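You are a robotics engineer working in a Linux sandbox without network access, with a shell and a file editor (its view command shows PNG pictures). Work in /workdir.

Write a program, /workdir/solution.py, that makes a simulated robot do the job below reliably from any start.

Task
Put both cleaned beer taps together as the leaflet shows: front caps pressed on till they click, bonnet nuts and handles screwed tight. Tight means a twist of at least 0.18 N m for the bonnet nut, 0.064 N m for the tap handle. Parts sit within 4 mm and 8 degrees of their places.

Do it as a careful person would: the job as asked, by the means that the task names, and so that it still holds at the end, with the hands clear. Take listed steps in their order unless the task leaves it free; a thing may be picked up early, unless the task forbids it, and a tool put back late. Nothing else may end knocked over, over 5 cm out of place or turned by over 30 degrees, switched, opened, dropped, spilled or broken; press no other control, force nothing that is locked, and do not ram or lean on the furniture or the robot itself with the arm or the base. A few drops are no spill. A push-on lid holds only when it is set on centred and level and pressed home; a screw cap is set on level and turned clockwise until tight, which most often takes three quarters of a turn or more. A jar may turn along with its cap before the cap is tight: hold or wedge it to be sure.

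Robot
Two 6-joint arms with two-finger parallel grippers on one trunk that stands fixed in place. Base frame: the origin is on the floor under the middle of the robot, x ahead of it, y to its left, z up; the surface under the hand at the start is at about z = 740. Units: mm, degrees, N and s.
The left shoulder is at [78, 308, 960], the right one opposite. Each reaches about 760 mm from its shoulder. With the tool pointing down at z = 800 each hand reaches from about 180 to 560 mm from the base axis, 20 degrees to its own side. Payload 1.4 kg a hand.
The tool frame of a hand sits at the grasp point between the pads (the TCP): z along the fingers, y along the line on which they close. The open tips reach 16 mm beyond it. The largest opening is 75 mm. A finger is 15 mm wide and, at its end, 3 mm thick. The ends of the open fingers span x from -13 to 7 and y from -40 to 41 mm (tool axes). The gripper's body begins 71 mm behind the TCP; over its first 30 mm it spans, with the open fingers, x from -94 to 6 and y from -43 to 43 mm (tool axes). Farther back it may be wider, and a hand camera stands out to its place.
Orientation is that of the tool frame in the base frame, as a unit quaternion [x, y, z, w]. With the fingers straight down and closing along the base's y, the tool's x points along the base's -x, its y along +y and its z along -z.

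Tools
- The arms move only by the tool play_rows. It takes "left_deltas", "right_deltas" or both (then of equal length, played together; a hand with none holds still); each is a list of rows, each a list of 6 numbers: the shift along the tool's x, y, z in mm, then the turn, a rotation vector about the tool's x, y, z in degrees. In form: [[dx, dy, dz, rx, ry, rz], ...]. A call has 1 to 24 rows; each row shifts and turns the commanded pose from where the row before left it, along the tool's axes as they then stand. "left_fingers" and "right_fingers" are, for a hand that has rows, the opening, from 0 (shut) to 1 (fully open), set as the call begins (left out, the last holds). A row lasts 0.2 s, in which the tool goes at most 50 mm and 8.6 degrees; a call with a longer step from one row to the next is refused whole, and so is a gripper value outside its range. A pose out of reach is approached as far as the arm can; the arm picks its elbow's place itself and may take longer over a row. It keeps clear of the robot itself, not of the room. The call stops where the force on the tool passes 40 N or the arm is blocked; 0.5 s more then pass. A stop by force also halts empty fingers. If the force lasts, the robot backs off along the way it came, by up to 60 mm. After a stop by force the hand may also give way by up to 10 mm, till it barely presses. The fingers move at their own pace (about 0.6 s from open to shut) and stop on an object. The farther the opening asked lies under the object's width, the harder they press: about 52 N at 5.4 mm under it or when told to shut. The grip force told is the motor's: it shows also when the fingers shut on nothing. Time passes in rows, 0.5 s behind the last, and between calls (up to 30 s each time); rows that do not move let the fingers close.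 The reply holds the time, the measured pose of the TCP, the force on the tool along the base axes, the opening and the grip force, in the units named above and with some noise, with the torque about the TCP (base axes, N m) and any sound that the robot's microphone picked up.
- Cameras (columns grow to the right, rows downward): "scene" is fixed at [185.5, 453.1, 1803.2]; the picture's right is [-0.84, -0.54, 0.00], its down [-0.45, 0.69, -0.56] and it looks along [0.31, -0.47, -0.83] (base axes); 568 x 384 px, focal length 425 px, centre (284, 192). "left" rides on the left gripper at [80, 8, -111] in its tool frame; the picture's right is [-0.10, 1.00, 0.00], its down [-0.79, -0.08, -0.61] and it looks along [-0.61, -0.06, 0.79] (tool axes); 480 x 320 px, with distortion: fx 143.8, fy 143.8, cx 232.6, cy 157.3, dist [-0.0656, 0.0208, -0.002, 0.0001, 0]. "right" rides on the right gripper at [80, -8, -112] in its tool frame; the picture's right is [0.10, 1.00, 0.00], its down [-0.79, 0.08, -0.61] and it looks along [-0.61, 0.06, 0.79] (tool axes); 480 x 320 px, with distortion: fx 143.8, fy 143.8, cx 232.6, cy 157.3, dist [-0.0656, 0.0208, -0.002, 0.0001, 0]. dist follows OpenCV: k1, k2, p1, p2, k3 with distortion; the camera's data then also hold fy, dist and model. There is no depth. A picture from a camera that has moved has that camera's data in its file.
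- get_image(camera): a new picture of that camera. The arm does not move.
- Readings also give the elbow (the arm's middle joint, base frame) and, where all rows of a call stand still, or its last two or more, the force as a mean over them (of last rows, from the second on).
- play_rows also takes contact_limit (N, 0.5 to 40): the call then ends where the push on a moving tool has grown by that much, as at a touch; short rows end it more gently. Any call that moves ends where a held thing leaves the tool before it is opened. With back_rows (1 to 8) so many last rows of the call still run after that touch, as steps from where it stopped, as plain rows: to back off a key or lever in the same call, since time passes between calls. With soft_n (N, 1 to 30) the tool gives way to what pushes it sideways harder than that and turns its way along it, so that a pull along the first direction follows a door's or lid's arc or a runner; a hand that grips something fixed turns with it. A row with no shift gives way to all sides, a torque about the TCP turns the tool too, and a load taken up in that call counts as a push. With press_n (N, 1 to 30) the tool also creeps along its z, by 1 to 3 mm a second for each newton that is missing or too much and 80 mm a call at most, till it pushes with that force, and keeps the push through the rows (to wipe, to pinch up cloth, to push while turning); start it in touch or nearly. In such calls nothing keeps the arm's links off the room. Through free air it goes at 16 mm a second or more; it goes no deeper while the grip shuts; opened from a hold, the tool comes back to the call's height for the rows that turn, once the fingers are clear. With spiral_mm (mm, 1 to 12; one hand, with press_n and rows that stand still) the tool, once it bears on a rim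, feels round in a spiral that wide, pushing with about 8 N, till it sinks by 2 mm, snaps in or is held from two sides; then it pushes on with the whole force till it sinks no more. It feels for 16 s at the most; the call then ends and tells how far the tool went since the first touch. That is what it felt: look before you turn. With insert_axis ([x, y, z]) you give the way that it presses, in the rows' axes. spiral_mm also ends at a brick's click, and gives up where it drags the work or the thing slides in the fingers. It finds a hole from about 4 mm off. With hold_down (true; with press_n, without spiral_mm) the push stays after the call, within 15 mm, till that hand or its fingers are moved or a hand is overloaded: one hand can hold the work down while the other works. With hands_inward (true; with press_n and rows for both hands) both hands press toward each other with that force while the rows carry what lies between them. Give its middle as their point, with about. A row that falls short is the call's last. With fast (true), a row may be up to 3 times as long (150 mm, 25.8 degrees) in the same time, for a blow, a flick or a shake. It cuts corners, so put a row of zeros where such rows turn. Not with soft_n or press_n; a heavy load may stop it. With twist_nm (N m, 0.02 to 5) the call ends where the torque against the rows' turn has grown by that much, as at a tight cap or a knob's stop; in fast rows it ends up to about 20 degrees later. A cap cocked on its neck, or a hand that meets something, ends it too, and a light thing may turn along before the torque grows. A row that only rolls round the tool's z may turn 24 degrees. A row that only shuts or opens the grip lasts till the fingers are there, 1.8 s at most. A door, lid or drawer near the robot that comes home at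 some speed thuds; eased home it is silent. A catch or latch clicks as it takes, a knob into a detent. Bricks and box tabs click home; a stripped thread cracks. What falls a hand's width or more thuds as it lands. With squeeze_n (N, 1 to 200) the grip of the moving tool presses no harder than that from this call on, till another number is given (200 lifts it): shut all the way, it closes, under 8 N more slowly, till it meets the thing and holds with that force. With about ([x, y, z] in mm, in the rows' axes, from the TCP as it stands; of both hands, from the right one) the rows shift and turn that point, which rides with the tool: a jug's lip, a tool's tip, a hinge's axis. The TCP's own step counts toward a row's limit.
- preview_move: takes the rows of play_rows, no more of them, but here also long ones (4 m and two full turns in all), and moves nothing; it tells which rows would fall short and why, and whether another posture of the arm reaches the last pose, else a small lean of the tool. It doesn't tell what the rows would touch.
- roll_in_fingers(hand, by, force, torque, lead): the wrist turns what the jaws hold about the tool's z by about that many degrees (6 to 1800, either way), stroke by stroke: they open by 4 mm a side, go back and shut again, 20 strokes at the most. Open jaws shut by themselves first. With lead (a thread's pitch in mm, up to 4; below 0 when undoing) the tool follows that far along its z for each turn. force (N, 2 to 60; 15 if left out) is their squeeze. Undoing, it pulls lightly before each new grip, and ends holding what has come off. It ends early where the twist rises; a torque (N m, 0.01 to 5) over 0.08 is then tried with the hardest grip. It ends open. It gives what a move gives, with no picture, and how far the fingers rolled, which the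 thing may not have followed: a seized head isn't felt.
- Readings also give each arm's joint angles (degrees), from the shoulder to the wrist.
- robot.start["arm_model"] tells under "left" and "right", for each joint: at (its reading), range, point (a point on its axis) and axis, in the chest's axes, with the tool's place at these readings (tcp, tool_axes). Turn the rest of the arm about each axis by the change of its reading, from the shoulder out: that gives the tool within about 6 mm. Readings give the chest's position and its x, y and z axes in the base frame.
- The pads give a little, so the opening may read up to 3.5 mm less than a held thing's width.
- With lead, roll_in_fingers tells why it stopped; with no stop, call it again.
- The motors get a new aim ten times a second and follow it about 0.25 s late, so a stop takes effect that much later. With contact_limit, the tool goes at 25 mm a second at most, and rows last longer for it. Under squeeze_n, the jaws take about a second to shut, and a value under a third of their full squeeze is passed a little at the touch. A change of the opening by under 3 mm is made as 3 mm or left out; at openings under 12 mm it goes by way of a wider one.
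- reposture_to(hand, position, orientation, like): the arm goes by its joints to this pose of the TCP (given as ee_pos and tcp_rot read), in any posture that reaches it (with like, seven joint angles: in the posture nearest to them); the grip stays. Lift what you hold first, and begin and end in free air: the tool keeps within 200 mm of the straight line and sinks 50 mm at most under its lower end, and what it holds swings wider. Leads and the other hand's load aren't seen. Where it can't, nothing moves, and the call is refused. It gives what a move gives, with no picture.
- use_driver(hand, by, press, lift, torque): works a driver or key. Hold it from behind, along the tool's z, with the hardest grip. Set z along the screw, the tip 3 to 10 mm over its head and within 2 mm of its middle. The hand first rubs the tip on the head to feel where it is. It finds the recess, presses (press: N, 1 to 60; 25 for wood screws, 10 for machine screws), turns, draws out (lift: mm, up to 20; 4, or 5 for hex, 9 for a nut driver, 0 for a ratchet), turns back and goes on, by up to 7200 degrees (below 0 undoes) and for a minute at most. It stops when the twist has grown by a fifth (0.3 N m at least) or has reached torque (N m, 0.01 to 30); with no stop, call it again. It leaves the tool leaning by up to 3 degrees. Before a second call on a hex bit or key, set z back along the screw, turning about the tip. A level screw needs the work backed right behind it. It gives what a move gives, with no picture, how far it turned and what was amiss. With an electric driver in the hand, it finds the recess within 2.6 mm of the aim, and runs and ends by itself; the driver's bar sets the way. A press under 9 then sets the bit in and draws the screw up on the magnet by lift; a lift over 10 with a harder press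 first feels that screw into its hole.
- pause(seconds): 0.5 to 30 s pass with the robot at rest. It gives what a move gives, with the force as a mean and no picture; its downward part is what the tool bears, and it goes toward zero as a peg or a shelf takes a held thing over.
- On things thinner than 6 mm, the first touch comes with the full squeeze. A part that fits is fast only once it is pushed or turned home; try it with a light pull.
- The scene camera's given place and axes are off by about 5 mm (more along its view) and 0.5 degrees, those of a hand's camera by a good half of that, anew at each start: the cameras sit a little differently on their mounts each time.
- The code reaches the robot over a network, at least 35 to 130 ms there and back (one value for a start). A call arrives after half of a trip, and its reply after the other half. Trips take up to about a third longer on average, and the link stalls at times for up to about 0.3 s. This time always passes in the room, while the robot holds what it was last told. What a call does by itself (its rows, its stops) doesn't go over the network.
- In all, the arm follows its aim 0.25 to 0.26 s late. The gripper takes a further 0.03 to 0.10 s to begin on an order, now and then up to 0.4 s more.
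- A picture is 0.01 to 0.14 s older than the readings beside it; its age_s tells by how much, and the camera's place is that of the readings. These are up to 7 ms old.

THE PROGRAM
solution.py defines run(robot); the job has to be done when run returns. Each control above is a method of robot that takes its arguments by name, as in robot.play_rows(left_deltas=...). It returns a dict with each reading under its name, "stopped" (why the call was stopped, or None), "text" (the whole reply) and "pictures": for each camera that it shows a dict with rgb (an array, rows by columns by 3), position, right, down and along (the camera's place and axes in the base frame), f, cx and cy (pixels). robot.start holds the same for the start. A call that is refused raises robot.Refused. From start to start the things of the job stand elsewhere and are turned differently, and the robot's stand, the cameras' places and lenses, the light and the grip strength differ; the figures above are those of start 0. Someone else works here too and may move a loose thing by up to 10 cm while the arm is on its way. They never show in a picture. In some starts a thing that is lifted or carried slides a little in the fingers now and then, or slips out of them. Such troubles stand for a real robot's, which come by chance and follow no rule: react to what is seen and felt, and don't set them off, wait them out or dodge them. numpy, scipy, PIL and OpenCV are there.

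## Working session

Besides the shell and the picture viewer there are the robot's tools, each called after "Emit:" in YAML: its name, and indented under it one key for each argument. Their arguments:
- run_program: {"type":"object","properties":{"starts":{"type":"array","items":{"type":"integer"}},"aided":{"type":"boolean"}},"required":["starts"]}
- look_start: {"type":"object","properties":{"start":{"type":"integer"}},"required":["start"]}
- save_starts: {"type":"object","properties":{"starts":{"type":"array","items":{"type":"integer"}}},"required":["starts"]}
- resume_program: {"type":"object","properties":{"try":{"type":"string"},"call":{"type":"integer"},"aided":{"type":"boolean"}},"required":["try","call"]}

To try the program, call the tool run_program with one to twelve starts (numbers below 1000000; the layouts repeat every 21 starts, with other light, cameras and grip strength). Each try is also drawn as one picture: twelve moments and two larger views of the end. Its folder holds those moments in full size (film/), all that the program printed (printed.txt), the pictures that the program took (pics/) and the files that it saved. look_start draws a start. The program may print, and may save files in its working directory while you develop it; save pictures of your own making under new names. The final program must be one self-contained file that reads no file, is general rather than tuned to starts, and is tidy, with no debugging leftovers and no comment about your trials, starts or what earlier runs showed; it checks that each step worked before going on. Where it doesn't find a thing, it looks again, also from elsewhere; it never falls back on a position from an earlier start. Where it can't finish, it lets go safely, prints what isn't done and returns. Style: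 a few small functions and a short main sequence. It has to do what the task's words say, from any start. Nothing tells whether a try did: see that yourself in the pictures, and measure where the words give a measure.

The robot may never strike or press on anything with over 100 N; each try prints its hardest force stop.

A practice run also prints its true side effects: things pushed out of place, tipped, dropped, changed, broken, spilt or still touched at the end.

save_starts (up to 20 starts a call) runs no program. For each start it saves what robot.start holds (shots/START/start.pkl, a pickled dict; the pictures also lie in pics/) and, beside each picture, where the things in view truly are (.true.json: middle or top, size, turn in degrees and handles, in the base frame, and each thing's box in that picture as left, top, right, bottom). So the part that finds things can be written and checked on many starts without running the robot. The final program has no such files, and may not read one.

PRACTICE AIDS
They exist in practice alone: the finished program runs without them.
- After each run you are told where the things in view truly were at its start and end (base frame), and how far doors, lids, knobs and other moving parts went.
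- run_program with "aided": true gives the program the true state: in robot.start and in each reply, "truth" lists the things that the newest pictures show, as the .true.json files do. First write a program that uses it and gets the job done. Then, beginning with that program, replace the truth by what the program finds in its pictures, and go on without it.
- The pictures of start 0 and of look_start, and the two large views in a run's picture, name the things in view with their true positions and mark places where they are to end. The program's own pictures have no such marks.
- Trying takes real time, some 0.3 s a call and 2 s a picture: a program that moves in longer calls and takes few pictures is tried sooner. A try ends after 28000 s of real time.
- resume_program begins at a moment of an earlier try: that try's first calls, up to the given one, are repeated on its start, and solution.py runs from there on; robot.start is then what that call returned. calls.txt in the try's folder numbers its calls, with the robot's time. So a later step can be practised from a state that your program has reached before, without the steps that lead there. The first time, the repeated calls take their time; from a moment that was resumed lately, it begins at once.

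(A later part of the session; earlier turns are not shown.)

```bash
cd /workdir; cat src/plan.py src/job.py
```

```text
# ---------------------------------------------------------------- planning grips

SPINS = np.array([spin(Z * angle) for angle in range(0, 360, 10)])
LEANS = np.array([tool((0, 0, 0), 0, angle) @ frame(-PAD) for angle in range(-180, 180, 5)])
ROUND_THE_RIM = np.array([spin(X * angle) @ end for angle in range(-40, 41, 10) for end in SPINS[::18]])
SPOTS = np.array([(x, y, 0) for y in (0, 60, -60, 120, -120) for x in (-160, -205)], float)
RAISE, BACK = frame(Z * 30), frame(-Z * 30)
Plan = collections.namedtuple("Plan", "cost arm pose grip target")


class Seat:
    """Where a part goes on. Its leading end (face from its middle) comes from lift above the mouth,
    meets the rim leaning and a little aside, and straightens as it goes depth in."""

    def __init__(self, kind, side):
        y = side * TAP_Y
        spigot, stem = frame((SPIGOT_X, y, BORE_Z)) @ AHEAD, frame((.5, y, 164))
        self.mouth, self.face, self.lift, self.lean, self.aside, self.depth = {
            PISTON: (spigot, 26, 22, 10, -2.2, 24),
            CAP: (spigot, 10, 22, -4, -1, 6),
            LEVER: (frame((0, y, 103)), 34, 38, 0, 0, 7),
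            WASHER: (stem, 6, 20, -8, -2.5, 39),
            NUT: (stem, 11, 22, -8, -2.5, 41.6),
            COLLAR: (stem, 6, 20, -8, -2.5, 24),
            HANDLE: (stem, 47, 20, -8, -2.5, 6),
            BADGE: (frame((SLOT_X, side * SLOT_Y, BAR_TOP)), 35.5, 22, 8, -2.2, 17)}[kind]
        self.kind, self.side, self.part = kind, side, None
        self.name = f"{'left' if side == LEFT else 'right'} {kind.name}"

    def pose(self, deeper=0):
        return self.mouth @ frame(Z * (self.face - self.depth - deeper))

    def offer(self, grip, depth, aside=0, across=0, lean=0):
        """The tool's pose in the mouth's frame; aside is the way in which the hand slides off when it is blocked."""
        slide = unit(grip[:3, 2] * (1, 1, 0))
        axis = np.cross(Z, slide)
        return frame(slide * aside + axis * across - Z * depth, turn(axis * lean)) @ frame(Z * self.face) @ grip

    def ways(self, grip):
        """For each way to turn the part about its axis: the mouth's pose, and poses that the tool has to pass."""
        mouths = self.mouth @ SPINS[:None if self.kind.round else 1]
        keys = [self.offer(grip, depth, self.aside, 0, self.lean) for depth in (-self.lift, 0)] + [self.offer(grip, self.depth)]
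        return mouths, mouths[:, None] @ keys


class Spot:
    """A pose in which a part can be put down on the table."""

    def __init__(self, kind, pose):
        self.kind, self.pose = kind, pose

    def ways(self, grip):
        poses = self.pose @ SPINS[:None if self.kind.round else 1]
        return poses, np.stack([RAISE @ poses @ grip, poses @ grip], 1)


def awkward(bench, arm, poses, opening, part):
    """How awkward each tool pose is for the arm; endless where it is out of reach or touches something but the part."""
    q, margin = arm.model.rough(poses)
    gap = np.zeros(margin.shape)
    if (margin > 1).any():
        gap[margin > 1] = bench.clearance(poses[margin > 1], hand_balls(round(opening)), part, 8)
    pitch, roll = np.degrees(np.arccos(-poses[..., 2, 2].clip(-1, 1))), np.degrees(np.arcsin(poses[..., 2, 1].clip(-1, 1)))
    cost = (15 / margin.clip(1) + 2 / gap.clip(.1) + ((pitch - 45) / 20) ** 2 + (roll / 20) ** 2
            + ((q[..., 4] - 90) / 60) ** 2 + (q[..., 5] / 90) ** 2)
    return np.where(gap > 0, cost, np.inf)


def grips(bench, arm, part, pose):
    """The ways to take the part in this pose, as tool poses in its frame with their costs; the best first."""
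    kind, opening = part.kind, part.kind.width + PLAY
    turns = SPINS if kind.round else ROUND_THE_RIM if kind is BADGE else SPINS[::18]
    poses = pose @ frame(Z * kind.grip) @ turns[:, None] @ LEANS
    poses = poses[poses[..., 2, 2] < -.3]
    tips = np.array([(x, y * opening / 2, 16, 0) for x in (7, -3.5) for y in (1, -1)])
    short = 2 - bench.clearance(poses, tips, part, 2)
    poses[:, 2, 3] += short
    cost = awkward(bench, arm, poses, opening, part) + np.where(short < 5, short / 3, np.inf)
    poses, cost = poses[cost < 100], cost[cost < 100]
    cost = (cost * 3 + awkward(bench, arm, RAISE @ poses, opening, part) + awkward(bench, arm, RAISE @ poses @ BACK, opening, part)) / 5
    order = np.argsort(cost)[:(cost < 100).sum()]
    found = inv(pose) @ poses[order]
    return [(cost[order[i]], found[i]) for i in sorted(np.unique(found[:, 2, :3].round(1), axis=0, return_index=True)[1])]


def placing(bench, arm, part, grip, target):
    """The cost of the best way to bring the part to a seat or spot with this grip, and the target's pose for it."""
    poses, keys = target.ways(grip)
    cost = awkward(bench, arm, keys, part.kind.width + 8, part).mean(1)
    return cost.min(), poses[cost.argmin()]


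def best_plan(bench, part, pose, targets):
    """The best plan to bring the part from this pose to one of the targets, each given with a further cost."""
    best = Plan(np.inf, None, None, None, None)
    for arm, pose in itertools.product(bench.arms.values(), [pose, pose @ spin(X * 180)][:1 + (part.kind in RINGS)]):
        for (cost, grip), (further, target) in itertools.product(grips(bench, arm, part, pose), targets):
            if cost + further < best.cost:
                plan = Plan(cost + further + placing(bench, arm, part, grip, target)[0], arm, pose, grip, target)
                best = min(best, plan, key=lambda plan: plan.cost)
    return best


def free_spots(bench, part):
    """Poses on the free table in which the part can lie still."""
    room = cdist(SPOTS, [other.place for other in bench.parts if other is not part] + [Z * 999]).min(1).clip(0, 110)
    turns = [np.eye(4)] if part.kind in RINGS else rests(part.kind, 45)
    return [Spot(part.kind, resting(part.kind, rest, place)) for place in SPOTS[np.argsort(-room, kind="stable")[[0, 2]]] for rest in turns]


def plan_fetch(bench, part, seat):
    """The plan to take the part straight to its seat, or else to a spot from which that is easier."""
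    direct = best_plan(bench, part, part.pose, [(0, seat)])
    if direct.cost < 22:
        return direct
    spots = [(6 + min(best_plan(bench, part, spot.pose, [(0, seat)]).cost, 60), spot) for spot in free_spots(bench, part)]
    return min(direct, best_plan(bench, part, part.pose, spots), key=lambda plan: plan.cost)


def plan_strokes(bench, part, point):
    """The arm and the tool poses, 7.5 degrees apart, of the best stroke to turn the part clockwise."""
    best = (np.inf, None, None)
    for arm, pitch in itertools.product(bench.arms.values(), (35, 45, 55)):
        poses = np.array([tool(point, yaw, pitch) @ frame(-PAD) for yaw in np.arange(105, -106, -7.5)])
        cost = np.maximum(*(awkward(bench, arm, poses @ back, part.kind.width + PLAY, part) for back in (np.eye(4), BACK)))
        for count in (13, 10, 7):
            for i in range(len(poses) - count + 1):
                best = min(best, (cost[i:i + count].max() + 80 / count, arm, poses[i:i + count]), key=lambda plan: plan[0])
    if best[1] is None:
        raise Trouble("no room to turn it")
    return best[1:]


# ---------------------------------------------------------------- the job

SEARCH = [(0, 0), (-1.5, 0), (1.5, 0), (0, 1), (0, -1), (-3, 0), (3, 0)]
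FINGER_TIP = vec(-3.5, 0, 16)
THREADS = {NUT: (133, 4.4), HANDLE: (184, 5)}  # height at which it is turned, and how far it goes down


def grasp(arm, kind, squeeze=200):
    arm.fingers(0, squeeze)
    if abs(arm.width - kind.width) > 4:
        raise Trouble(f"the fingers missed the {kind.name}")


def let_go(arm, kind):
    arm.rest()
    arm.fingers(kind.width + PLAY)
    if arm.held:
        arm.held.pose = arm.pose @ arm.held.in_hand
        arm.held.in_hand = arm.held = None
    arm.note_exit(-arm.pose[:3, 2], 40)
    arm.withdraw()


def pick(bench, part, plan):
    """Comes down on the part in stages, finding it anew at each, and takes it."""
    arm, kind, pictures = plan.arm, part.kind, []
    part.pose = plan.pose
    arm.withdraw()
    arm.fingers(kind.width + PLAY)
    bench.travel(arm, RAISE @ part.pose @ plan.grip @ BACK)
    arm.note_exit(unit(Z - arm.pose[:3, 2]), 0)
    for height, tolerance in ((25, (2, 2, 4)), (4, (1.5, 1.5, 3)), (0, (1.2, 1.2, .8))):
        pictures.append(bench.look(arm, part))
        found = locate(pictures, kind, plan.pose, 1.5)
        if locate(pictures[-1:], kind, found.pose, .5).support < .25:
            bench.forget(part)
            raise Trouble(f"the {kind.name} is not where it was")
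        part.pose = found.pose
        goal = frame(Z * height) @ part.pose @ plan.grip
        if height:
            arm.line(goal, 14)
        arm.settle(goal, tolerance, lean=2 if height else 1.2)
    part.sure = False
    grasp(arm, kind)
    bench.look(arm, part)
    part.in_hand = part.gripped = inv(arm.pose) @ part.pose
    part.in_hand[1, 3], arm.held = 0, part
    arm.note_exit(Z, 30)
    arm.withdraw()


def put_down(bench, arm, spot):
    part = arm.held
    pose = placing(bench, arm, part, inv(part.in_hand), spot)[1]
    bench.travel(arm, RAISE @ pose @ inv(part.in_hand))
    arm.note_exit(Z, 0)
    for height in (6, -1.5):
        bench.watch(arm)
        arm.line(frame(Z * height) @ pose @ inv(part.in_hand), 6)
    let_go(arm, part.kind)
    part.pose = pose


def fetch(bench, seat):
    """Gets a part for the seat into a hand, by way of the table if it lies badly; gives the arm."""
    for arm in bench.arms.values():
        if arm.held:
            return arm
    part = bench.choose(seat.kind, seat.side)
    for _ in range(4):
        plan = plan_fetch(bench, part, seat)
        if plan.arm is None:
            break
        pick(bench, part, plan)
        if plan.target is seat:
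            return plan.arm
        put_down(bench, plan.arm, plan.target)
        bench.inspect(part)
        if not part.sure or part.kind is not seat.kind:
            raise Trouble(f"the {seat.kind.name} did not stay where it was put")
    part.sure = False
    raise Trouble(f"no way to take the {seat.kind.name}")


def aim(bench, arm, goal, tip):
    """Steers the held part by sight until its tip is where it is in the goal pose."""
    part, tolerance = arm.held, .7 + .7 * abs(goal[:3, 2])
    for _ in range(4):
        bench.watch(arm)
        error = abs(step_to(goal @ frame(tip), part.pose @ frame(tip)))
        if (error < np.r_[tolerance * 1.3, 2.5, 2.5, 2.5]).all():
            return
        arm.settle(goal @ inv(part.in_hand), tolerance, apply(part.in_hand, tip), 2)


def insert(bench, arm, seat):
    """Feels the held part into its mouth and brings it to its depth."""
    part, tip, entry = arm.held, -Z * seat.face, min(seat.depth + 4, 13)
    mouth = placing(bench, arm, part, inv(part.in_hand), seat)[1]

    def hand(*key):
        return mouth @ seat.offer(inv(part.in_hand), *key)

    def reached(depth):
        end = local(mouth, apply(arm.pose @ part.in_hand, tip))
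        return -end[2] > depth and norm(end[:2]) < 4.5

    for aside, across in SEARCH:
        leaning = seat.aside + aside, across, seat.lean
        bench.travel(arm, hand(-seat.lift, *leaning))
        bench.watch(arm)
        arm.rest()
        arm.note_exit(mouth[:3, 2], 0)
        arm.line(hand(-5, *leaning), 8)
        aim(bench, arm, hand(-3, *leaning) @ part.in_hand, tip)
        keys = [(-3, *leaning), (0, *leaning), (7, aside, across, seat.lean), (entry, 0, 0, 0)]
        arm.follow([hand(*key) for key in between(keys, np.interp(range(1, 36), (0, 3, 21, 35), range(4)))])
        if reached(3) and seat.depth > 10:
            arm.line(hand(seat.depth + 4 * (seat.kind is not PISTON)), 4)
        if reached(max(seat.depth - 4, 3)):
            return
    raise Trouble(f"the {part.kind.name} does not go on")


def press_cap(arm):
    """Presses harder and harder until the cap clicks; the soft wrist passes on a hard push only along the hand."""
    q, tip, along = arm.q, arm.held.in_hand[:3, 3], arm.pose[:3, 2]
    arm.snapped, force = False, np.zeros(3)
    for push in range(13, 36, 3):
        last, force = force, 11 * X + (push - 11) * along / along[0]
        arm.play([q + arm.bearing(q, f, tip) for f in between([last, force], (.3, .7, 1, 1, 1))])
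        if arm.snapped:
            break
    arm.play([q + arm.bearing(q, f, tip) for f in np.linspace(force, 0, 6)])
    if not arm.snapped:
        raise Trouble("the front cap does not click")


def check(bench, arm, part, pose):
    """Makes sure by a picture that the part sits in this pose."""
    part.pose, part.fitted, axis = pose, False, pose[:3, 2]
    match = Match([bench.look(arm, part)], part.kind.shape, pose, np.diag(np.r_[.5 + 3.5 * abs(axis * Z), 1, 1, .01]))
    if match.support < .25:
        bench.forget(part)
        raise Trouble(f"the {part.kind.name} is not at its place")
    if abs(match.step[2]) > 2.8:
        part.pose, part.sure = match.pose, True
        raise Trouble(f"the {part.kind.name} does not sit right")
    part.fitted = True


def put_on(bench, seat):
    arm = fetch(bench, seat)
    part = arm.held
    insert(bench, arm, seat)
    if seat.kind is CAP:
        press_cap(arm)
    let_go(arm, seat.kind)
    check(bench, arm, part, seat.pose())
    seat.part = part


def push_home(bench, seat):
    """Pushes the piston to its stop with the shut fingers."""
    def finger(x):
        return tool((x, seat.side * TAP_Y, BORE_Z - 10), 0, 40) @ frame(-FINGER_TIP)

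    arm = min(bench.arms.values(), key=lambda arm: awkward(bench, arm, np.array([finger(-85), finger(-42)]), 0, seat.part).sum())
    bench.travel(arm, finger(-88))
    bench.look(arm)
    arm.fingers(0)
    arm.note_exit(-X, 0)
    arm.settle(finger(-75), (3, 1, 2))
    for x in (-50, -22):
        bench.look(arm)
        arm.line(finger(x), 4)
    end = apply(arm.pose, FINGER_TIP)[0]
    arm.withdraw()
    if abs(end + 39) > 3.5:
        raise Trouble("the piston is not at its stop")
    seat.part.pose = seat.pose(27)


def screw(bench, seat):
    """Turns the part stroke by stroke until the twist stays well above that of free turning."""
    part, (height, drop) = seat.part, THREADS[seat.kind]
    arm, poses = plan_strokes(bench, part, vec(*seat.mouth[:2, 3], height))
    arm.fingers(part.kind.width + PLAY)
    bench.travel(arm, poses[0] @ BACK)
    bench.look(arm)
    arm.note_exit(-arm.pose[:3, 2], 0)
    arm.line(poses[0], 12)
    bench.look(arm)
    pieces, twists, high = np.split(poses[1:], len(poses) // 3), [], 0
    for n in range(100):
        if n % len(pieces) == 0:
            if n:
                arm.fingers(part.kind.width + PLAY)
                arm.follow(poses[::-1])
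            arm.settle(poses[0], 2, lean=3)
            arm.rest()
            grasp(arm, part.kind, 28)
        arm.follow(pieces[n % len(pieces)], relax=False)
        twists.append(arm.reply[arm.name + "_wrist_torque"][2])
        free = np.median(twists[n % len(pieces):-1:len(pieces)] or [.2])
        high = (high + 1) * (twists[-1] > min(free + .2, .4))
        if high == 2:
            let_go(arm, part.kind)
            return check(bench, arm, part, seat.pose(drop))
    raise Trouble(f"the {part.kind.name} does not get tight")


def recover(bench):
    """Gets the hands out of tight places after a trouble, and gives up a part that has slipped out."""
    for arm in bench.arms.values():
        arm.rest()
        if arm.held and arm.width < arm.held.kind.width / 2:
            bench.forget(arm.held)
            arm.held, bench.stale = None, True
        if arm.exit and not arm.held:
            arm.fingers(arm.width + PLAY)
        arm.withdraw()


def attempt(bench, action, seat):
    for tries_left in range(5, -1, -1):
        try:
            recover(bench) if tries_left < 5 else None
            return action(bench, seat)
        except Trouble as trouble:
            print(f"{seat.name}: {trouble}")
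            if not tries_left:
                raise


def leaflet():
    """The steps in their order: the left tap, the right tap, the badges."""
    tap = [(PISTON, push_home), (CAP,), (LEVER,), (WASHER,), (NUT, screw), (COLLAR,), (HANDLE, screw)]
    parts = [(Seat(kind, side), after) for side in (LEFT, RIGHT) for kind, *after in tap] + [(Seat(BADGE, side), []) for side in (LEFT, RIGHT)]
    return [(action, seat) for seat, after in parts for action in (put_on, *after)]


def clear_hands(bench):
    """Lays down what is still in a hand and takes both hands out of the way."""
    for arm in sorted(bench.arms.values(), key=lambda arm: not arm.held):
        with contextlib.suppress(Trouble):
            recover(bench)
            if arm.held:
                spots = free_spots(bench, arm.held)
                put_down(bench, arm, min(spots, key=lambda spot: placing(bench, arm, arm.held, inv(arm.held.in_hand), spot)[0]))
            bench.route(arm, arm.home)


def run(robot):
    bench, steps = Bench(robot), leaflet()
    try:
        while steps:
            attempt(bench, *steps[0])
            steps.pop(0)
    except Trouble:
        print("Not done:", ", ".join(dict.fromkeys(seat.name for _, seat in steps)))
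    clear_hands(bench)
```

```bash
cd /workdir; cat src/aid.py st.sh sub.py dev.py v.py t29.py
```

```text
# ================================================================ dev only
import pickle, time, traceback, zlib, base64
KINDS = {'valve piston': PISTON, 'front cap': CAP, 'ball lever': LEVER, 'ball washer': WASHER, 'bonnet nut': NUT, 'brass collar': COLLAR, 'tap handle': HANDLE, 'beer badge': BADGE, 'water badge': BADGE}
BYNAME = {k.name: k for k in KINDS.values()}
class Rec:
    def __init__(s, robot):
        s._r = robot; s.start = robot.start; s.n = 0; s.Refused = robot.Refused; s.log = []; s.lines = []; s.states = {}; s.truth = robot.start.get('truth', []); s.t = 0; s.O = None
    def __getattr__(s, name):
        f = getattr(s._r, name)
        def g(**kw):
            try: r = f(**kw)
            except s.Refused as e: say('REFUSED', name, e); raise
            s.n += 1; s.t = r.get('time_s', s.t); s.truth = r.get('truth', s.truth)
            s.log.append((s.n, name, kw, {k: v for k, v in r.items() if k != 'pictures'}))
            odd = [l for l in r.get('text', '').splitlines() if not l.startswith(('left', 'right', 'time_s', 'chest'))] if name != 'get_image' else []
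            if odd or r.get('stopped'): say('   !', name, r.get('stopped'), *odd)
            return r
        return g
    def save(s):
        pickle.dump(dict(log=s.log, O=s.O, states=s.states, start={k: v for k, v in s.start.items() if k != 'pictures'}), open('log.pkl', 'wb'))
        open('dev.txt', 'w').write('\n'.join(s.lines) + '\n')
def fmt(v, n=1): return '[' + ' '.join(f'{x:.{n}f}' for x in np.ravel(v)) + ']'
def ang(T): return f"y{np.degrees(np.arctan2(T[1,2],T[0,2])):.0f}p{np.degrees(np.arccos(-T[2,2])):.0f}r{np.degrees(np.arcsin(T[2,1])):.0f}"
def say(*a): REC.lines.append(f'{REC.n} {REC.t:.0f}s ' + ' '.join(map(str, a)))
def origin(truth):
    lv = [t['centre'] for t in truth if t['name'] == 'ball lever']
    return np.array([lv[0][0] + 60, lv[0][1] - (360 if lv[0][1] > 0 else -240), 740.]) if lv else None
def tr(P, place=None):
    place = P.place if place is None else place
    T = [t for t in REC.truth if KINDS.get(t['name']) in P.kind.like]
    if not T or REC.O is None: return '-'
    t = min(T, key=lambda t: norm(t['centre'] - REC.O - place))
    return f"T{'' if KINDS[t['name']] is P.kind else t['name']}{fmt(t['centre'] - REC.O, 0)}y{t['yaw']:.0f}t{t.get('tilt', 0):.0f}"
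def wrap(owner, name, after=None, before=None):
    f = owner[name] if isinstance(owner, dict) else getattr(owner, name)
    def g(*a, **k):
        if before: before(*a, **k)
        r = f(*a, **k)
        if after: after(r, *a, **k)
        return r
    owner.__setitem__(name, g) if isinstance(owner, dict) else setattr(owner, name, g)
def state(b, steps):
    idx = lambda p: b.parts.index(p) if p in b.parts else None
    return copy.deepcopy(dict(n=REC.n, O=REC.O, left=len(steps), walls=zlib.compress(np.uint8(b.walls.clip(0, 250)).tobytes()), surveys=b.surveys, stale=b.stale,
        parts=[dict(vars(p), kind=p.kind.name) for p in b.parts], seat=idx(steps[0][1].part) if steps else None,
        arms={s: dict({k: v for k, v in vars(a).items() if k not in ('robot', 'reply')}, chain=vars(a.chain), model={k: v for k, v in vars(a.model).items() if k != 'chain'}, held=idx(a.held)) for s, a in b.arms.items()}))
def revive(st, robot):
    def make(c, d, **k):
        o = c.__new__(c); o.__dict__.update(d, **k); return o
    b = make(Bench, dict(surveys=st['surveys'], stale=st['stale'], walls=np.float32(np.frombuffer(zlib.decompress(st['walls']), np.uint8)).reshape(GRID.shape[:2])))
    b.parts = [make(Part, d, kind=BYNAME[d['kind']]) for d in st['parts']]; b.arms = {}
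    for s, d in st['arms'].items():
        chain = make(Chain, d['chain'])
        b.arms[s] = make(Arm, d, robot=robot, chain=chain, model=make(Calibration, d['model'], chain=chain), held=None if d['held'] is None else b.parts[d['held']])
    steps = leaflet()[len(leaflet()) - st['left']:]
    if st['seat'] is not None: steps[0][1].part = b.parts[st['seat']]
    return b, steps
def trace():
    G = globals()
    def pic(p, b, a, *at):
        REC.log[-1][3]['pic'] = (a.name, p.pose, a.pose, a.width, a.model.support, [(q.kind.name, q.pose, q in at) for q in b.parts])
        if a.model.support < .4: say('   unplaced', a.name, f'{a.model.support:.2f}')
    wrap(Bench, 'look', pic)
    wrap(Bench, 'survey', lambda r, b: say('survey', *[f'{p.kind.name.split()[-1]}{fmt(p.place, 0)}{p.support:.2f}' for p in b.parts if not p.fitted]))
    wrap(Bench, 'inspect', lambda r, b, p: say('  inspect', p.kind.name, 'sure' if p.sure else 'GONE', fmt(p.place), fmt(p.pose[:3, 2], 2), f'{p.support:.2f}', tr(p)))
    wrap(G, 'plan_fetch', lambda r, b, p, s: say('  plan', f'{r.cost:.1f}', r.arm and (r.arm.name + ' ' + ang(r.pose @ r.grip) + ('' if r.target is s else ' DETOUR ' + fmt(r.target.pose[:3, 3], 0) + fmt(r.target.pose[:3, 2])))))
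    wrap(G, 'grasp', lambda r, a, k, sq=200: sq == 200 and say('  grasp', a.width, fmt(apply(a.pose, PAD))))
    wrap(G, 'pick', lambda r, b, p, pl: say('  picked', fmt(p.place), tr(p), 'Gerr', fmt(step_to(inv(pl.grip), p.in_hand))))
    def watched(m, b, a):
        p = a.held; old = getattr(p, 'g0', p.gripped); p.g0 = p.gripped
        if abs(old - p.gripped).max() > .01 and REC.n - getattr(p, 'n0', 0) < 60: say('   SLID', fmt(step_to(old, p.gripped)), fmt(p.place), tr(p))
        p.n0 = REC.n; REC.watch = f'{m.support:.2f}'
    wrap(Bench, 'watch', watched)
    wrap(G, 'aim', lambda r, b, a, goal, tip: say('  aim', fmt(step_to(goal @ frame(tip), a.held.pose @ frame(tip))), REC.watch, fmt(a.held.place), tr(a.held), ang(a.pose)))
    def inserted(r, b, a, s): say('  in', fmt(step_to(s.pose(), a.pose @ a.held.in_hand)[:3]))
    wrap(G, 'insert', inserted)
    wrap(Arm, 'withdraw', None, lambda a: a.held and a.exit and a.held.place[2] > 90 and say('   out from', fmt((a.pose @ a.held.in_hand)[:3, 3])))
    wrap(G, 'check', lambda r, b, a, p, T: say('  check', tr(p), REC.match))
    wrap(Match, '__init__', lambda r, m, *a, **k: setattr(REC, 'match', f'{m.support:.2f} {fmt(m.step[:3])}'))
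    wrap(G, 'plan_strokes', lambda r, *a: say('  strokes', r[0].name, ang(r[1][0]), len(r[1])))
    def ran(r, a, path, relax=True):
        if not relax:
            if 'twist' not in REC.lines[-1]: say('  twist')
            REC.lines[-1] += f" {a.reply[a.name + '_wrist_torque'][2] * 100:.0f}"
    wrap(Arm, 'run', ran)
    wrap(G, 'push_home', lambda r, b, s: say('  pushed', tr(s.part)))
    wrap(G, 'recover', None, lambda b: say('TROUBLE', REC.trouble, REC.match))
    wrap(Trouble, '__init__', lambda r, t, *a: setattr(REC, 'trouble', a and a[0]))
def begin(robot):
    global REC
    REC = Rec(robot); REC.match = REC.trouble = ''; trace()
    if 'STATES' not in globals():
        REC.O = origin(REC.truth); return Bench(REC), leaflet()
    now = robot.start if 'left_ee_pos' in robot.start else robot.pause(seconds=.5)
    sts = pickle.loads(zlib.decompress(base64.b64decode(STATES)))
    key = min(sts, key=lambda k: sum(norm(d['q'] - np.array(now[d['name'] + '_joint angles'])[JOINTS]) for d in sts[k]['arms'].values()))
    st = sts[key]; REC.n, REC.O = st['n'] + (now is not robot.start), st['O']; print('from', key)
    b, steps = revive(st, REC)
    for a in b.arms.values(): a.read(now)
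    return b, steps
def run(robot):
    t = time.time()
    try:
        bench, steps = begin(robot); stop = globals().get('STOP', 99)
        try:
            while steps and stop:
                REC.states[len(leaflet()) - len(steps)] = state(bench, steps); say(f'#{len(leaflet()) - len(steps)}', steps[0][0].__name__, steps[0][1].name)
                attempt(bench, *steps[0]); steps.pop(0); stop -= 1
        except Trouble: print('NOT DONE', steps[0][1].name); say('NOT DONE', REC.trouble)
        clear_hands(bench); say('END')
    except Exception: traceback.print_exc(); say(traceback.format_exc())
    REC.save(); print('real', round(time.time() - t), 'cpu', round(time.process_time()))
#!/usr/bin/env python3
"""st.sh RUN STEP [RUN STEP ...] [stop=N]"""
import sys,pickle,zlib,base64
out={};A=[a for a in sys.argv[1:] if '=' not in a];stop=[a[5:] for a in sys.argv if a.startswith('stop=')]
for run,k in zip(A[::2],A[1::2]):
    st=out[f'{run}#{k}']=pickle.load(open(f'/workdir/runs/{run}/log.pkl','rb'))['states'][int(k)];print(run,k,'call',st['n'])
open('/workdir/src/st.py','w').write('\nSTATES = %r\n'%base64.b64encode(zlib.compress(pickle.dumps(out)))+''.join(f'STOP = {s}\n' for s in stop))
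def sub(f,a,b):
    f='/workdir/src/%s.py'%f if '.' not in f else f
    s=open(f).read();assert s.count(a)==1,(f,a,s.count(a));open(f,'w').write(s.replace(a,b))
import pickle,numpy as np,cv2,glob,json,sys,time
np.set_printoptions(precision=2,suppress=True,linewidth=200)
def load(run): return pickle.load(open(f'/workdir/runs/{run}/log.pkl','rb'))
def use(*names,g=None):
    g=sys._getframe(1).f_globals if g is None else g
    for n in names: exec(compile(open(f'/workdir/src/{n}.py').read(),f'src/{n}.py','exec'),g)
def show(pic,items,sc=3,crop=None,flip=True,most=3000):
    """items: (shape,pose[,colour]) outlines over the picture"""
    im=np.clip(pic.rgb[...,::-1],0,255).astype(np.uint8)
    x0,y0,x1,y1=crop or (0,0,im.shape[1],im.shape[0])
    M=np.array([[1/sc,0,x0+.5/sc-.5],[0,1/sc,y0+.5/sc-.5]])
    im=cv2.warpAffine(im,M,(int((x1-x0)*sc),int((y1-y0)*sc)),flags=cv2.INTER_CUBIC|cv2.WARP_INVERSE_MAP)
    for it in items:
        o=pic.outline(it[0],it[1],most)
        for u in (o[1]-(x0,y0)+.5)*sc-.5: cv2.circle(im,tuple(int(round(a*8)) for a in u),3,it[2] if len(it)>2 else (0,0,255),-1,cv2.LINE_AA,3)
    return np.ascontiguousarray(im[::-1,::-1]) if flip else im
def around(pic,p,w,h=None):
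    u=pic.pixels(np.array(p,float)).round().astype(int);h=h or w
    return (u[0]-w,u[1]-h,u[0]+w,u[1]+h)
def label(im,t): cv2.putText(im,str(t),(3,14),0,.5,(0,255,255),1); return im
def sheet(ims,cols,out='/workdir/pics/a.png'):
    from mont import mont
    mont(ims,out,1,cols)
def pics(run,tag=None,side=None,g=None):
    g=sys._getframe(1).f_globals if g is None else g
    D=load(run);out=[]
    for n in D['notes']:
        if n[1]=='pic' and tag in(None,n[3]) and side in(None,n[2]):
            r=D['log'][n[0]-1][2];p=g['Picture'](r['pictures'][n[2]]);p.given=p.pose;p.pose=n[4];p.tool=n[5];p.width=n[6];p.note=n;p.truth=r.get('truth');p.side=n[2];p.tag=n[3];p.run=run
            p.screens=[(g['gripper'](round(p.width)),p.tool,1)];out.append(p)
    return out
def ortho(pic,O,u,v,ur,vr,sc=6,step=10,gain=None):
    """view of plane O+a*u+b*v, a right, b up, with grid"""
    a=ur[0]+(np.arange(int((ur[1]-ur[0])*sc))+.5)/sc;b=vr[1]-(np.arange(int((vr[1]-vr[0])*sc))+.5)/sc
    P=np.array(O,float)+a[None,:,None]*np.array(u,float)+b[:,None,None]*np.array(v,float)
    uv=pic.pixels(P).astype(np.float32)
    im=cv2.remap(pic.rgb[...,::-1],uv,None,cv2.INTER_LANCZOS4)
    im=(np.clip(im/255,0,1)**(gain or .7)*255).astype(np.uint8)
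    for A in range(int(np.ceil(ur[0]/step))*step,int(ur[1])+1,step):
        x=int(round((A-ur[0])*sc));cv2.putText(im,str(A),(x-10,im.shape[0]-3),0,.35,(0,255,255),1)
        for B in range(int(np.ceil(vr[0]/step))*step,int(vr[1])+1,step):
            y=int(round((vr[1]-B)*sc));cv2.drawMarker(im,(x,y),(0,0,255),0,5)
    for B in range(int(np.ceil(vr[0]/step))*step,int(vr[1])+1,step):
        cv2.putText(im,str(B),(1,int((vr[1]-B)*sc)+4),0,.35,(0,255,255),1)
    return im
def allpics(g,runs=('009_start0','009_start2','009_start4','009_start13')):
    return [p for r in runs for p in pics(r,g=g)]
def db(name='db.pkl'):
    g=sys._getframe(1).f_globals;out=[];G={}
    for d in pickle.load(open('/workdir/'+name,'rb')):
        p=g['Picture'].__new__(g['Picture']);p.__dict__.update(d);p.rgb=p.rgb.astype(np.float32)
        w=round(p.width);G[w]=G.get(w) or g['gripper'](w);p.screens=[(G[w],p.tool,3)];out.append(p)
    return out
def best(P,pt,direction,n=3,power=3,pad=25):
    """pictures that see pt from about this direction, near"""
    pt=np.array(pt,float);d=np.array(direction,float);d/=np.linalg.norm(d);sc=[]
    Q=pt+pad*np.array([[0,0,0],[1,0,0],[-1,0,0],[0,1,0],[0,-1,0],[0,0,1],[0,0,-1]])
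    for p in P:
        v=p.eye-pt;r=np.linalg.norm(v)
        ok=p.inside(p.pixels(Q)).all() and not p.screened(Q).any()
        sc.append(ok*max(0,v@d/r)**power/r)
    return [P[i] for i in np.argsort(sc)[::-1][:n]]

def things(p,g=None):
    g=sys._getframe(1).f_globals if g is None else g
    K={k.name:k for k in g.values() if type(k).__name__=='Kind'}
    return [(K[n].shape,T,(0,255,0)) for n,T in p.note[8]]
def survey(run):
    g=sys._getframe(1).f_globals;P=pics(run,g=g)
    for p in P: p.screens.append((g['STATION'],np.eye(4),-1))
    D=load(run);O=D['notes'][0][2];T={}
    for r in [D['start']]+[l[2] for l in D['log']]:
        for t in r.get('truth',[]):
            if t['name'] in g['KINDS']: T[t['name'],tuple(np.round(t['centre'],-1))]=(g['KINDS'][t['name']],g['true_pose'](t,O))
    return P,list(T.values())
def nears(run):
    """[(kind, true pose, pictures)]"""
    g=sys._getframe(1).f_globals;P=pics(run,'near',g=g);D=load(run);O=D['notes'][0][2];out={}
    K={k.name:k for k in g['KINDS'].values()}
    for n,p in zip([n for n in D['notes'] if n[1]=='target'],P):
        p.screens.append((g['STATION'],np.eye(4),-1))
        T=[g['true_pose'](t,O) for t in p.truth if g['KINDS'].get(t['name']) is K[n[2]]]
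        T=[t for t in T if np.linalg.norm(t[:3,3]-n[3][:3,3])<5]
        if T: out.setdefault((n[2],tuple(n[3][:3,3])),(K[n[2]],T[0],[]))[2].append(p)
    return list(out.values())
R28=['028_start%d'%s for s in (64,66,67,69,70,71,72,75,78,79,81,82)]
def pic(run,n):
    """picture of call n of a new-style run, placed as it was"""
    g=sys._getframe(1).f_globals;D=LOGS.get(run) or LOGS.setdefault(run,load(run))
    e=[l for l in D['log'] if l[0]<=n and 'pic' in l[3]][-1];name,pose,tl,w,sup,parts=e[3]['pic'];n0=D['log'][0][0]-1
    f=glob.glob(f'/workdir/runs/{run}/pics/*{e[0]:03d}_{name}.png') or glob.glob(f'/workdir/runs/{run}/pics/*{e[0]-n0:03d}_{name}.png')
    f=min(f,key=len);s=json.load(open(f[:-3]+'json'));s['rgb']=cv2.imread(f)[...,::-1]
    p=g['Picture'](s);p.pose=pose;p.tool=tl;p.width=w;p.n=e[0];p.truth=e[3].get('truth');K={k.name:k for k in g.values() if type(k).__name__=='Kind'}
    p.parts=[(K[a],T,at) for a,T,at in parts];p.at=[(k,T) for k,T,at in p.parts if at]
    p.screens=[(g['gripper'](round(w)),tl,1),(g['STATION'],np.eye(4),-1)]+[(k.shape,T,0) for k,T,at in p.parts if not at]
    return p
LOGS={}
def looks(run,a,b):
    D=LOGS.get(run) or LOGS.setdefault(run,load(run));return [l[0] for l in D['log'] if a<=l[0]<=b and 'pic' in l[3]]
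"""v.py RUN zoom half call call ...: crops round the part looked at"""
from dev import *
use('base','vision','models','arm','move','find')
ims=[];run=sys.argv[1];sc=float(sys.argv[2]);h=int(sys.argv[3])
for n in sys.argv[4:]:
    if '_' in n: run=n;continue
    p=pic(run,int(n.rstrip('o')));c=p.at[0][1][:3,3] if p.at else apply(p.tool,PAD)
    items=([(k.shape,T,(0,255,0)) for k,T in p.at]+[(STATION,np.eye(4))]) if n[-1]=='o' else []
    keep=p.screens;p.screens=p.screens[:1]
    ims.append(label(show(p,items,sc,around(p,c,h) if h else None),f'{run[4:]} {p.n}'))
sheet(ims,max(1,int(1500//ims[0].shape[1])))
from dev import *
use('base','vision','models','arm','move','find','bench','plan','job')
import geo
def fmt(v, n=1): return '[' + ' '.join(f'{x:.{n}f}' for x in np.ravel(v)) + ']'
def ang(T): return f"y{np.degrees(np.arctan2(T[1,2],T[0,2])):.0f}p{np.degrees(np.arccos(-T[2,2])):.0f}r{np.degrees(np.arcsin(T[2,1])):.0f}"
R27=['027_start%d'%s for s in (45,46,49,50,51,53,54,57,58,61)]
Arm.reposture=lambda *a:None
import os
def found(run):
    f=f'cache/{run}.pkl'
    if not os.path.exists(f):
        P=[p for p in pics(run) if p.tag in('home2' if run[2]=='8' else 'home','survey')];N=pics(run,'near')
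        for p in P+N: p.screens.append((STATION,np.eye(4),-1))
        w,parts=find_parts(P,[])
        for p in N+P: p.screens=p.screens[:2]
        parts=[p if p.sure else identify(P+N,p.kind,p.pose) for p in parts]
        pickle.dump((w,[(p.kind.name,p.pose,p.support) for p in parts]),open(f,'wb'))
    w,parts=pickle.load(open(f,'rb'));K={k.name:k for k in globals().values() if isinstance(k,Kind)}
    return w,[Part(K[n],T,s) for n,T,s in parts if s>.36]
def bench_of(run):
    class R: start=load(run)['start']
    b=Bench(R());b.walls,b.parts=found(run);return b
if __name__=='__main__':
  runs={int(r.split('start')[1])%21:r for r in R27+R28}
  for L in map(int,sys.argv[2:]):
    if L not in runs: continue
    b=bench_of(runs[L]);t=time.time();out=[]
    for action,seat in leaflet():
        if action is screw:
            a,poses=plan_strokes(b,seat.part,vec(*seat.mouth[:2,3],THREADS[seat.kind][0]))
            seat.part.pose=seat.pose(THREADS[seat.kind][1])
            if len(poses)<13 or sys.argv[1]=='0': out.append(f'screw {seat.name} {a.name} {ang(poses[0])} {len(poses)}')
        if action is push_home: seat.part.pose=seat.pose(27)
        if action is not put_on: continue
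        c=[p for p in b.parts if not p.fitted and p.kind is seat.kind]
        if not c: out.append('missing '+seat.name);seat.part=Part(seat.kind,seat.pose());continue
        p=seat.part=max(c,key=lambda p:seat.side*p.place[1]);o=f'{seat.name} {fmt(p.place,0)} {fmt(p.pose[:3,2])}'
        for k in range(4):
            plan=plan_fetch(b,p,seat)
            if plan.arm is None: o+=' NONE';break
            T=placing(b,plan.arm,p,plan.grip,plan.target)[1]
            o+=f' | {plan.cost:.0f} {plan.arm.name[0]} {ang(plan.pose@plan.grip)}>{ang(T@plan.grip)}'
            if plan.target is seat: break
            p.pose=T;o+=f' to {fmt(p.place[:2],0)}{fmt(T[:3,2])}'
        if k or plan.cost>float(sys.argv[1]): out.append(o)
        p.pose=seat.pose();p.fitted=True
    print(f'L{L} {time.time()-t:.0f}s',*out,sep='\n  ',flush=True)
```

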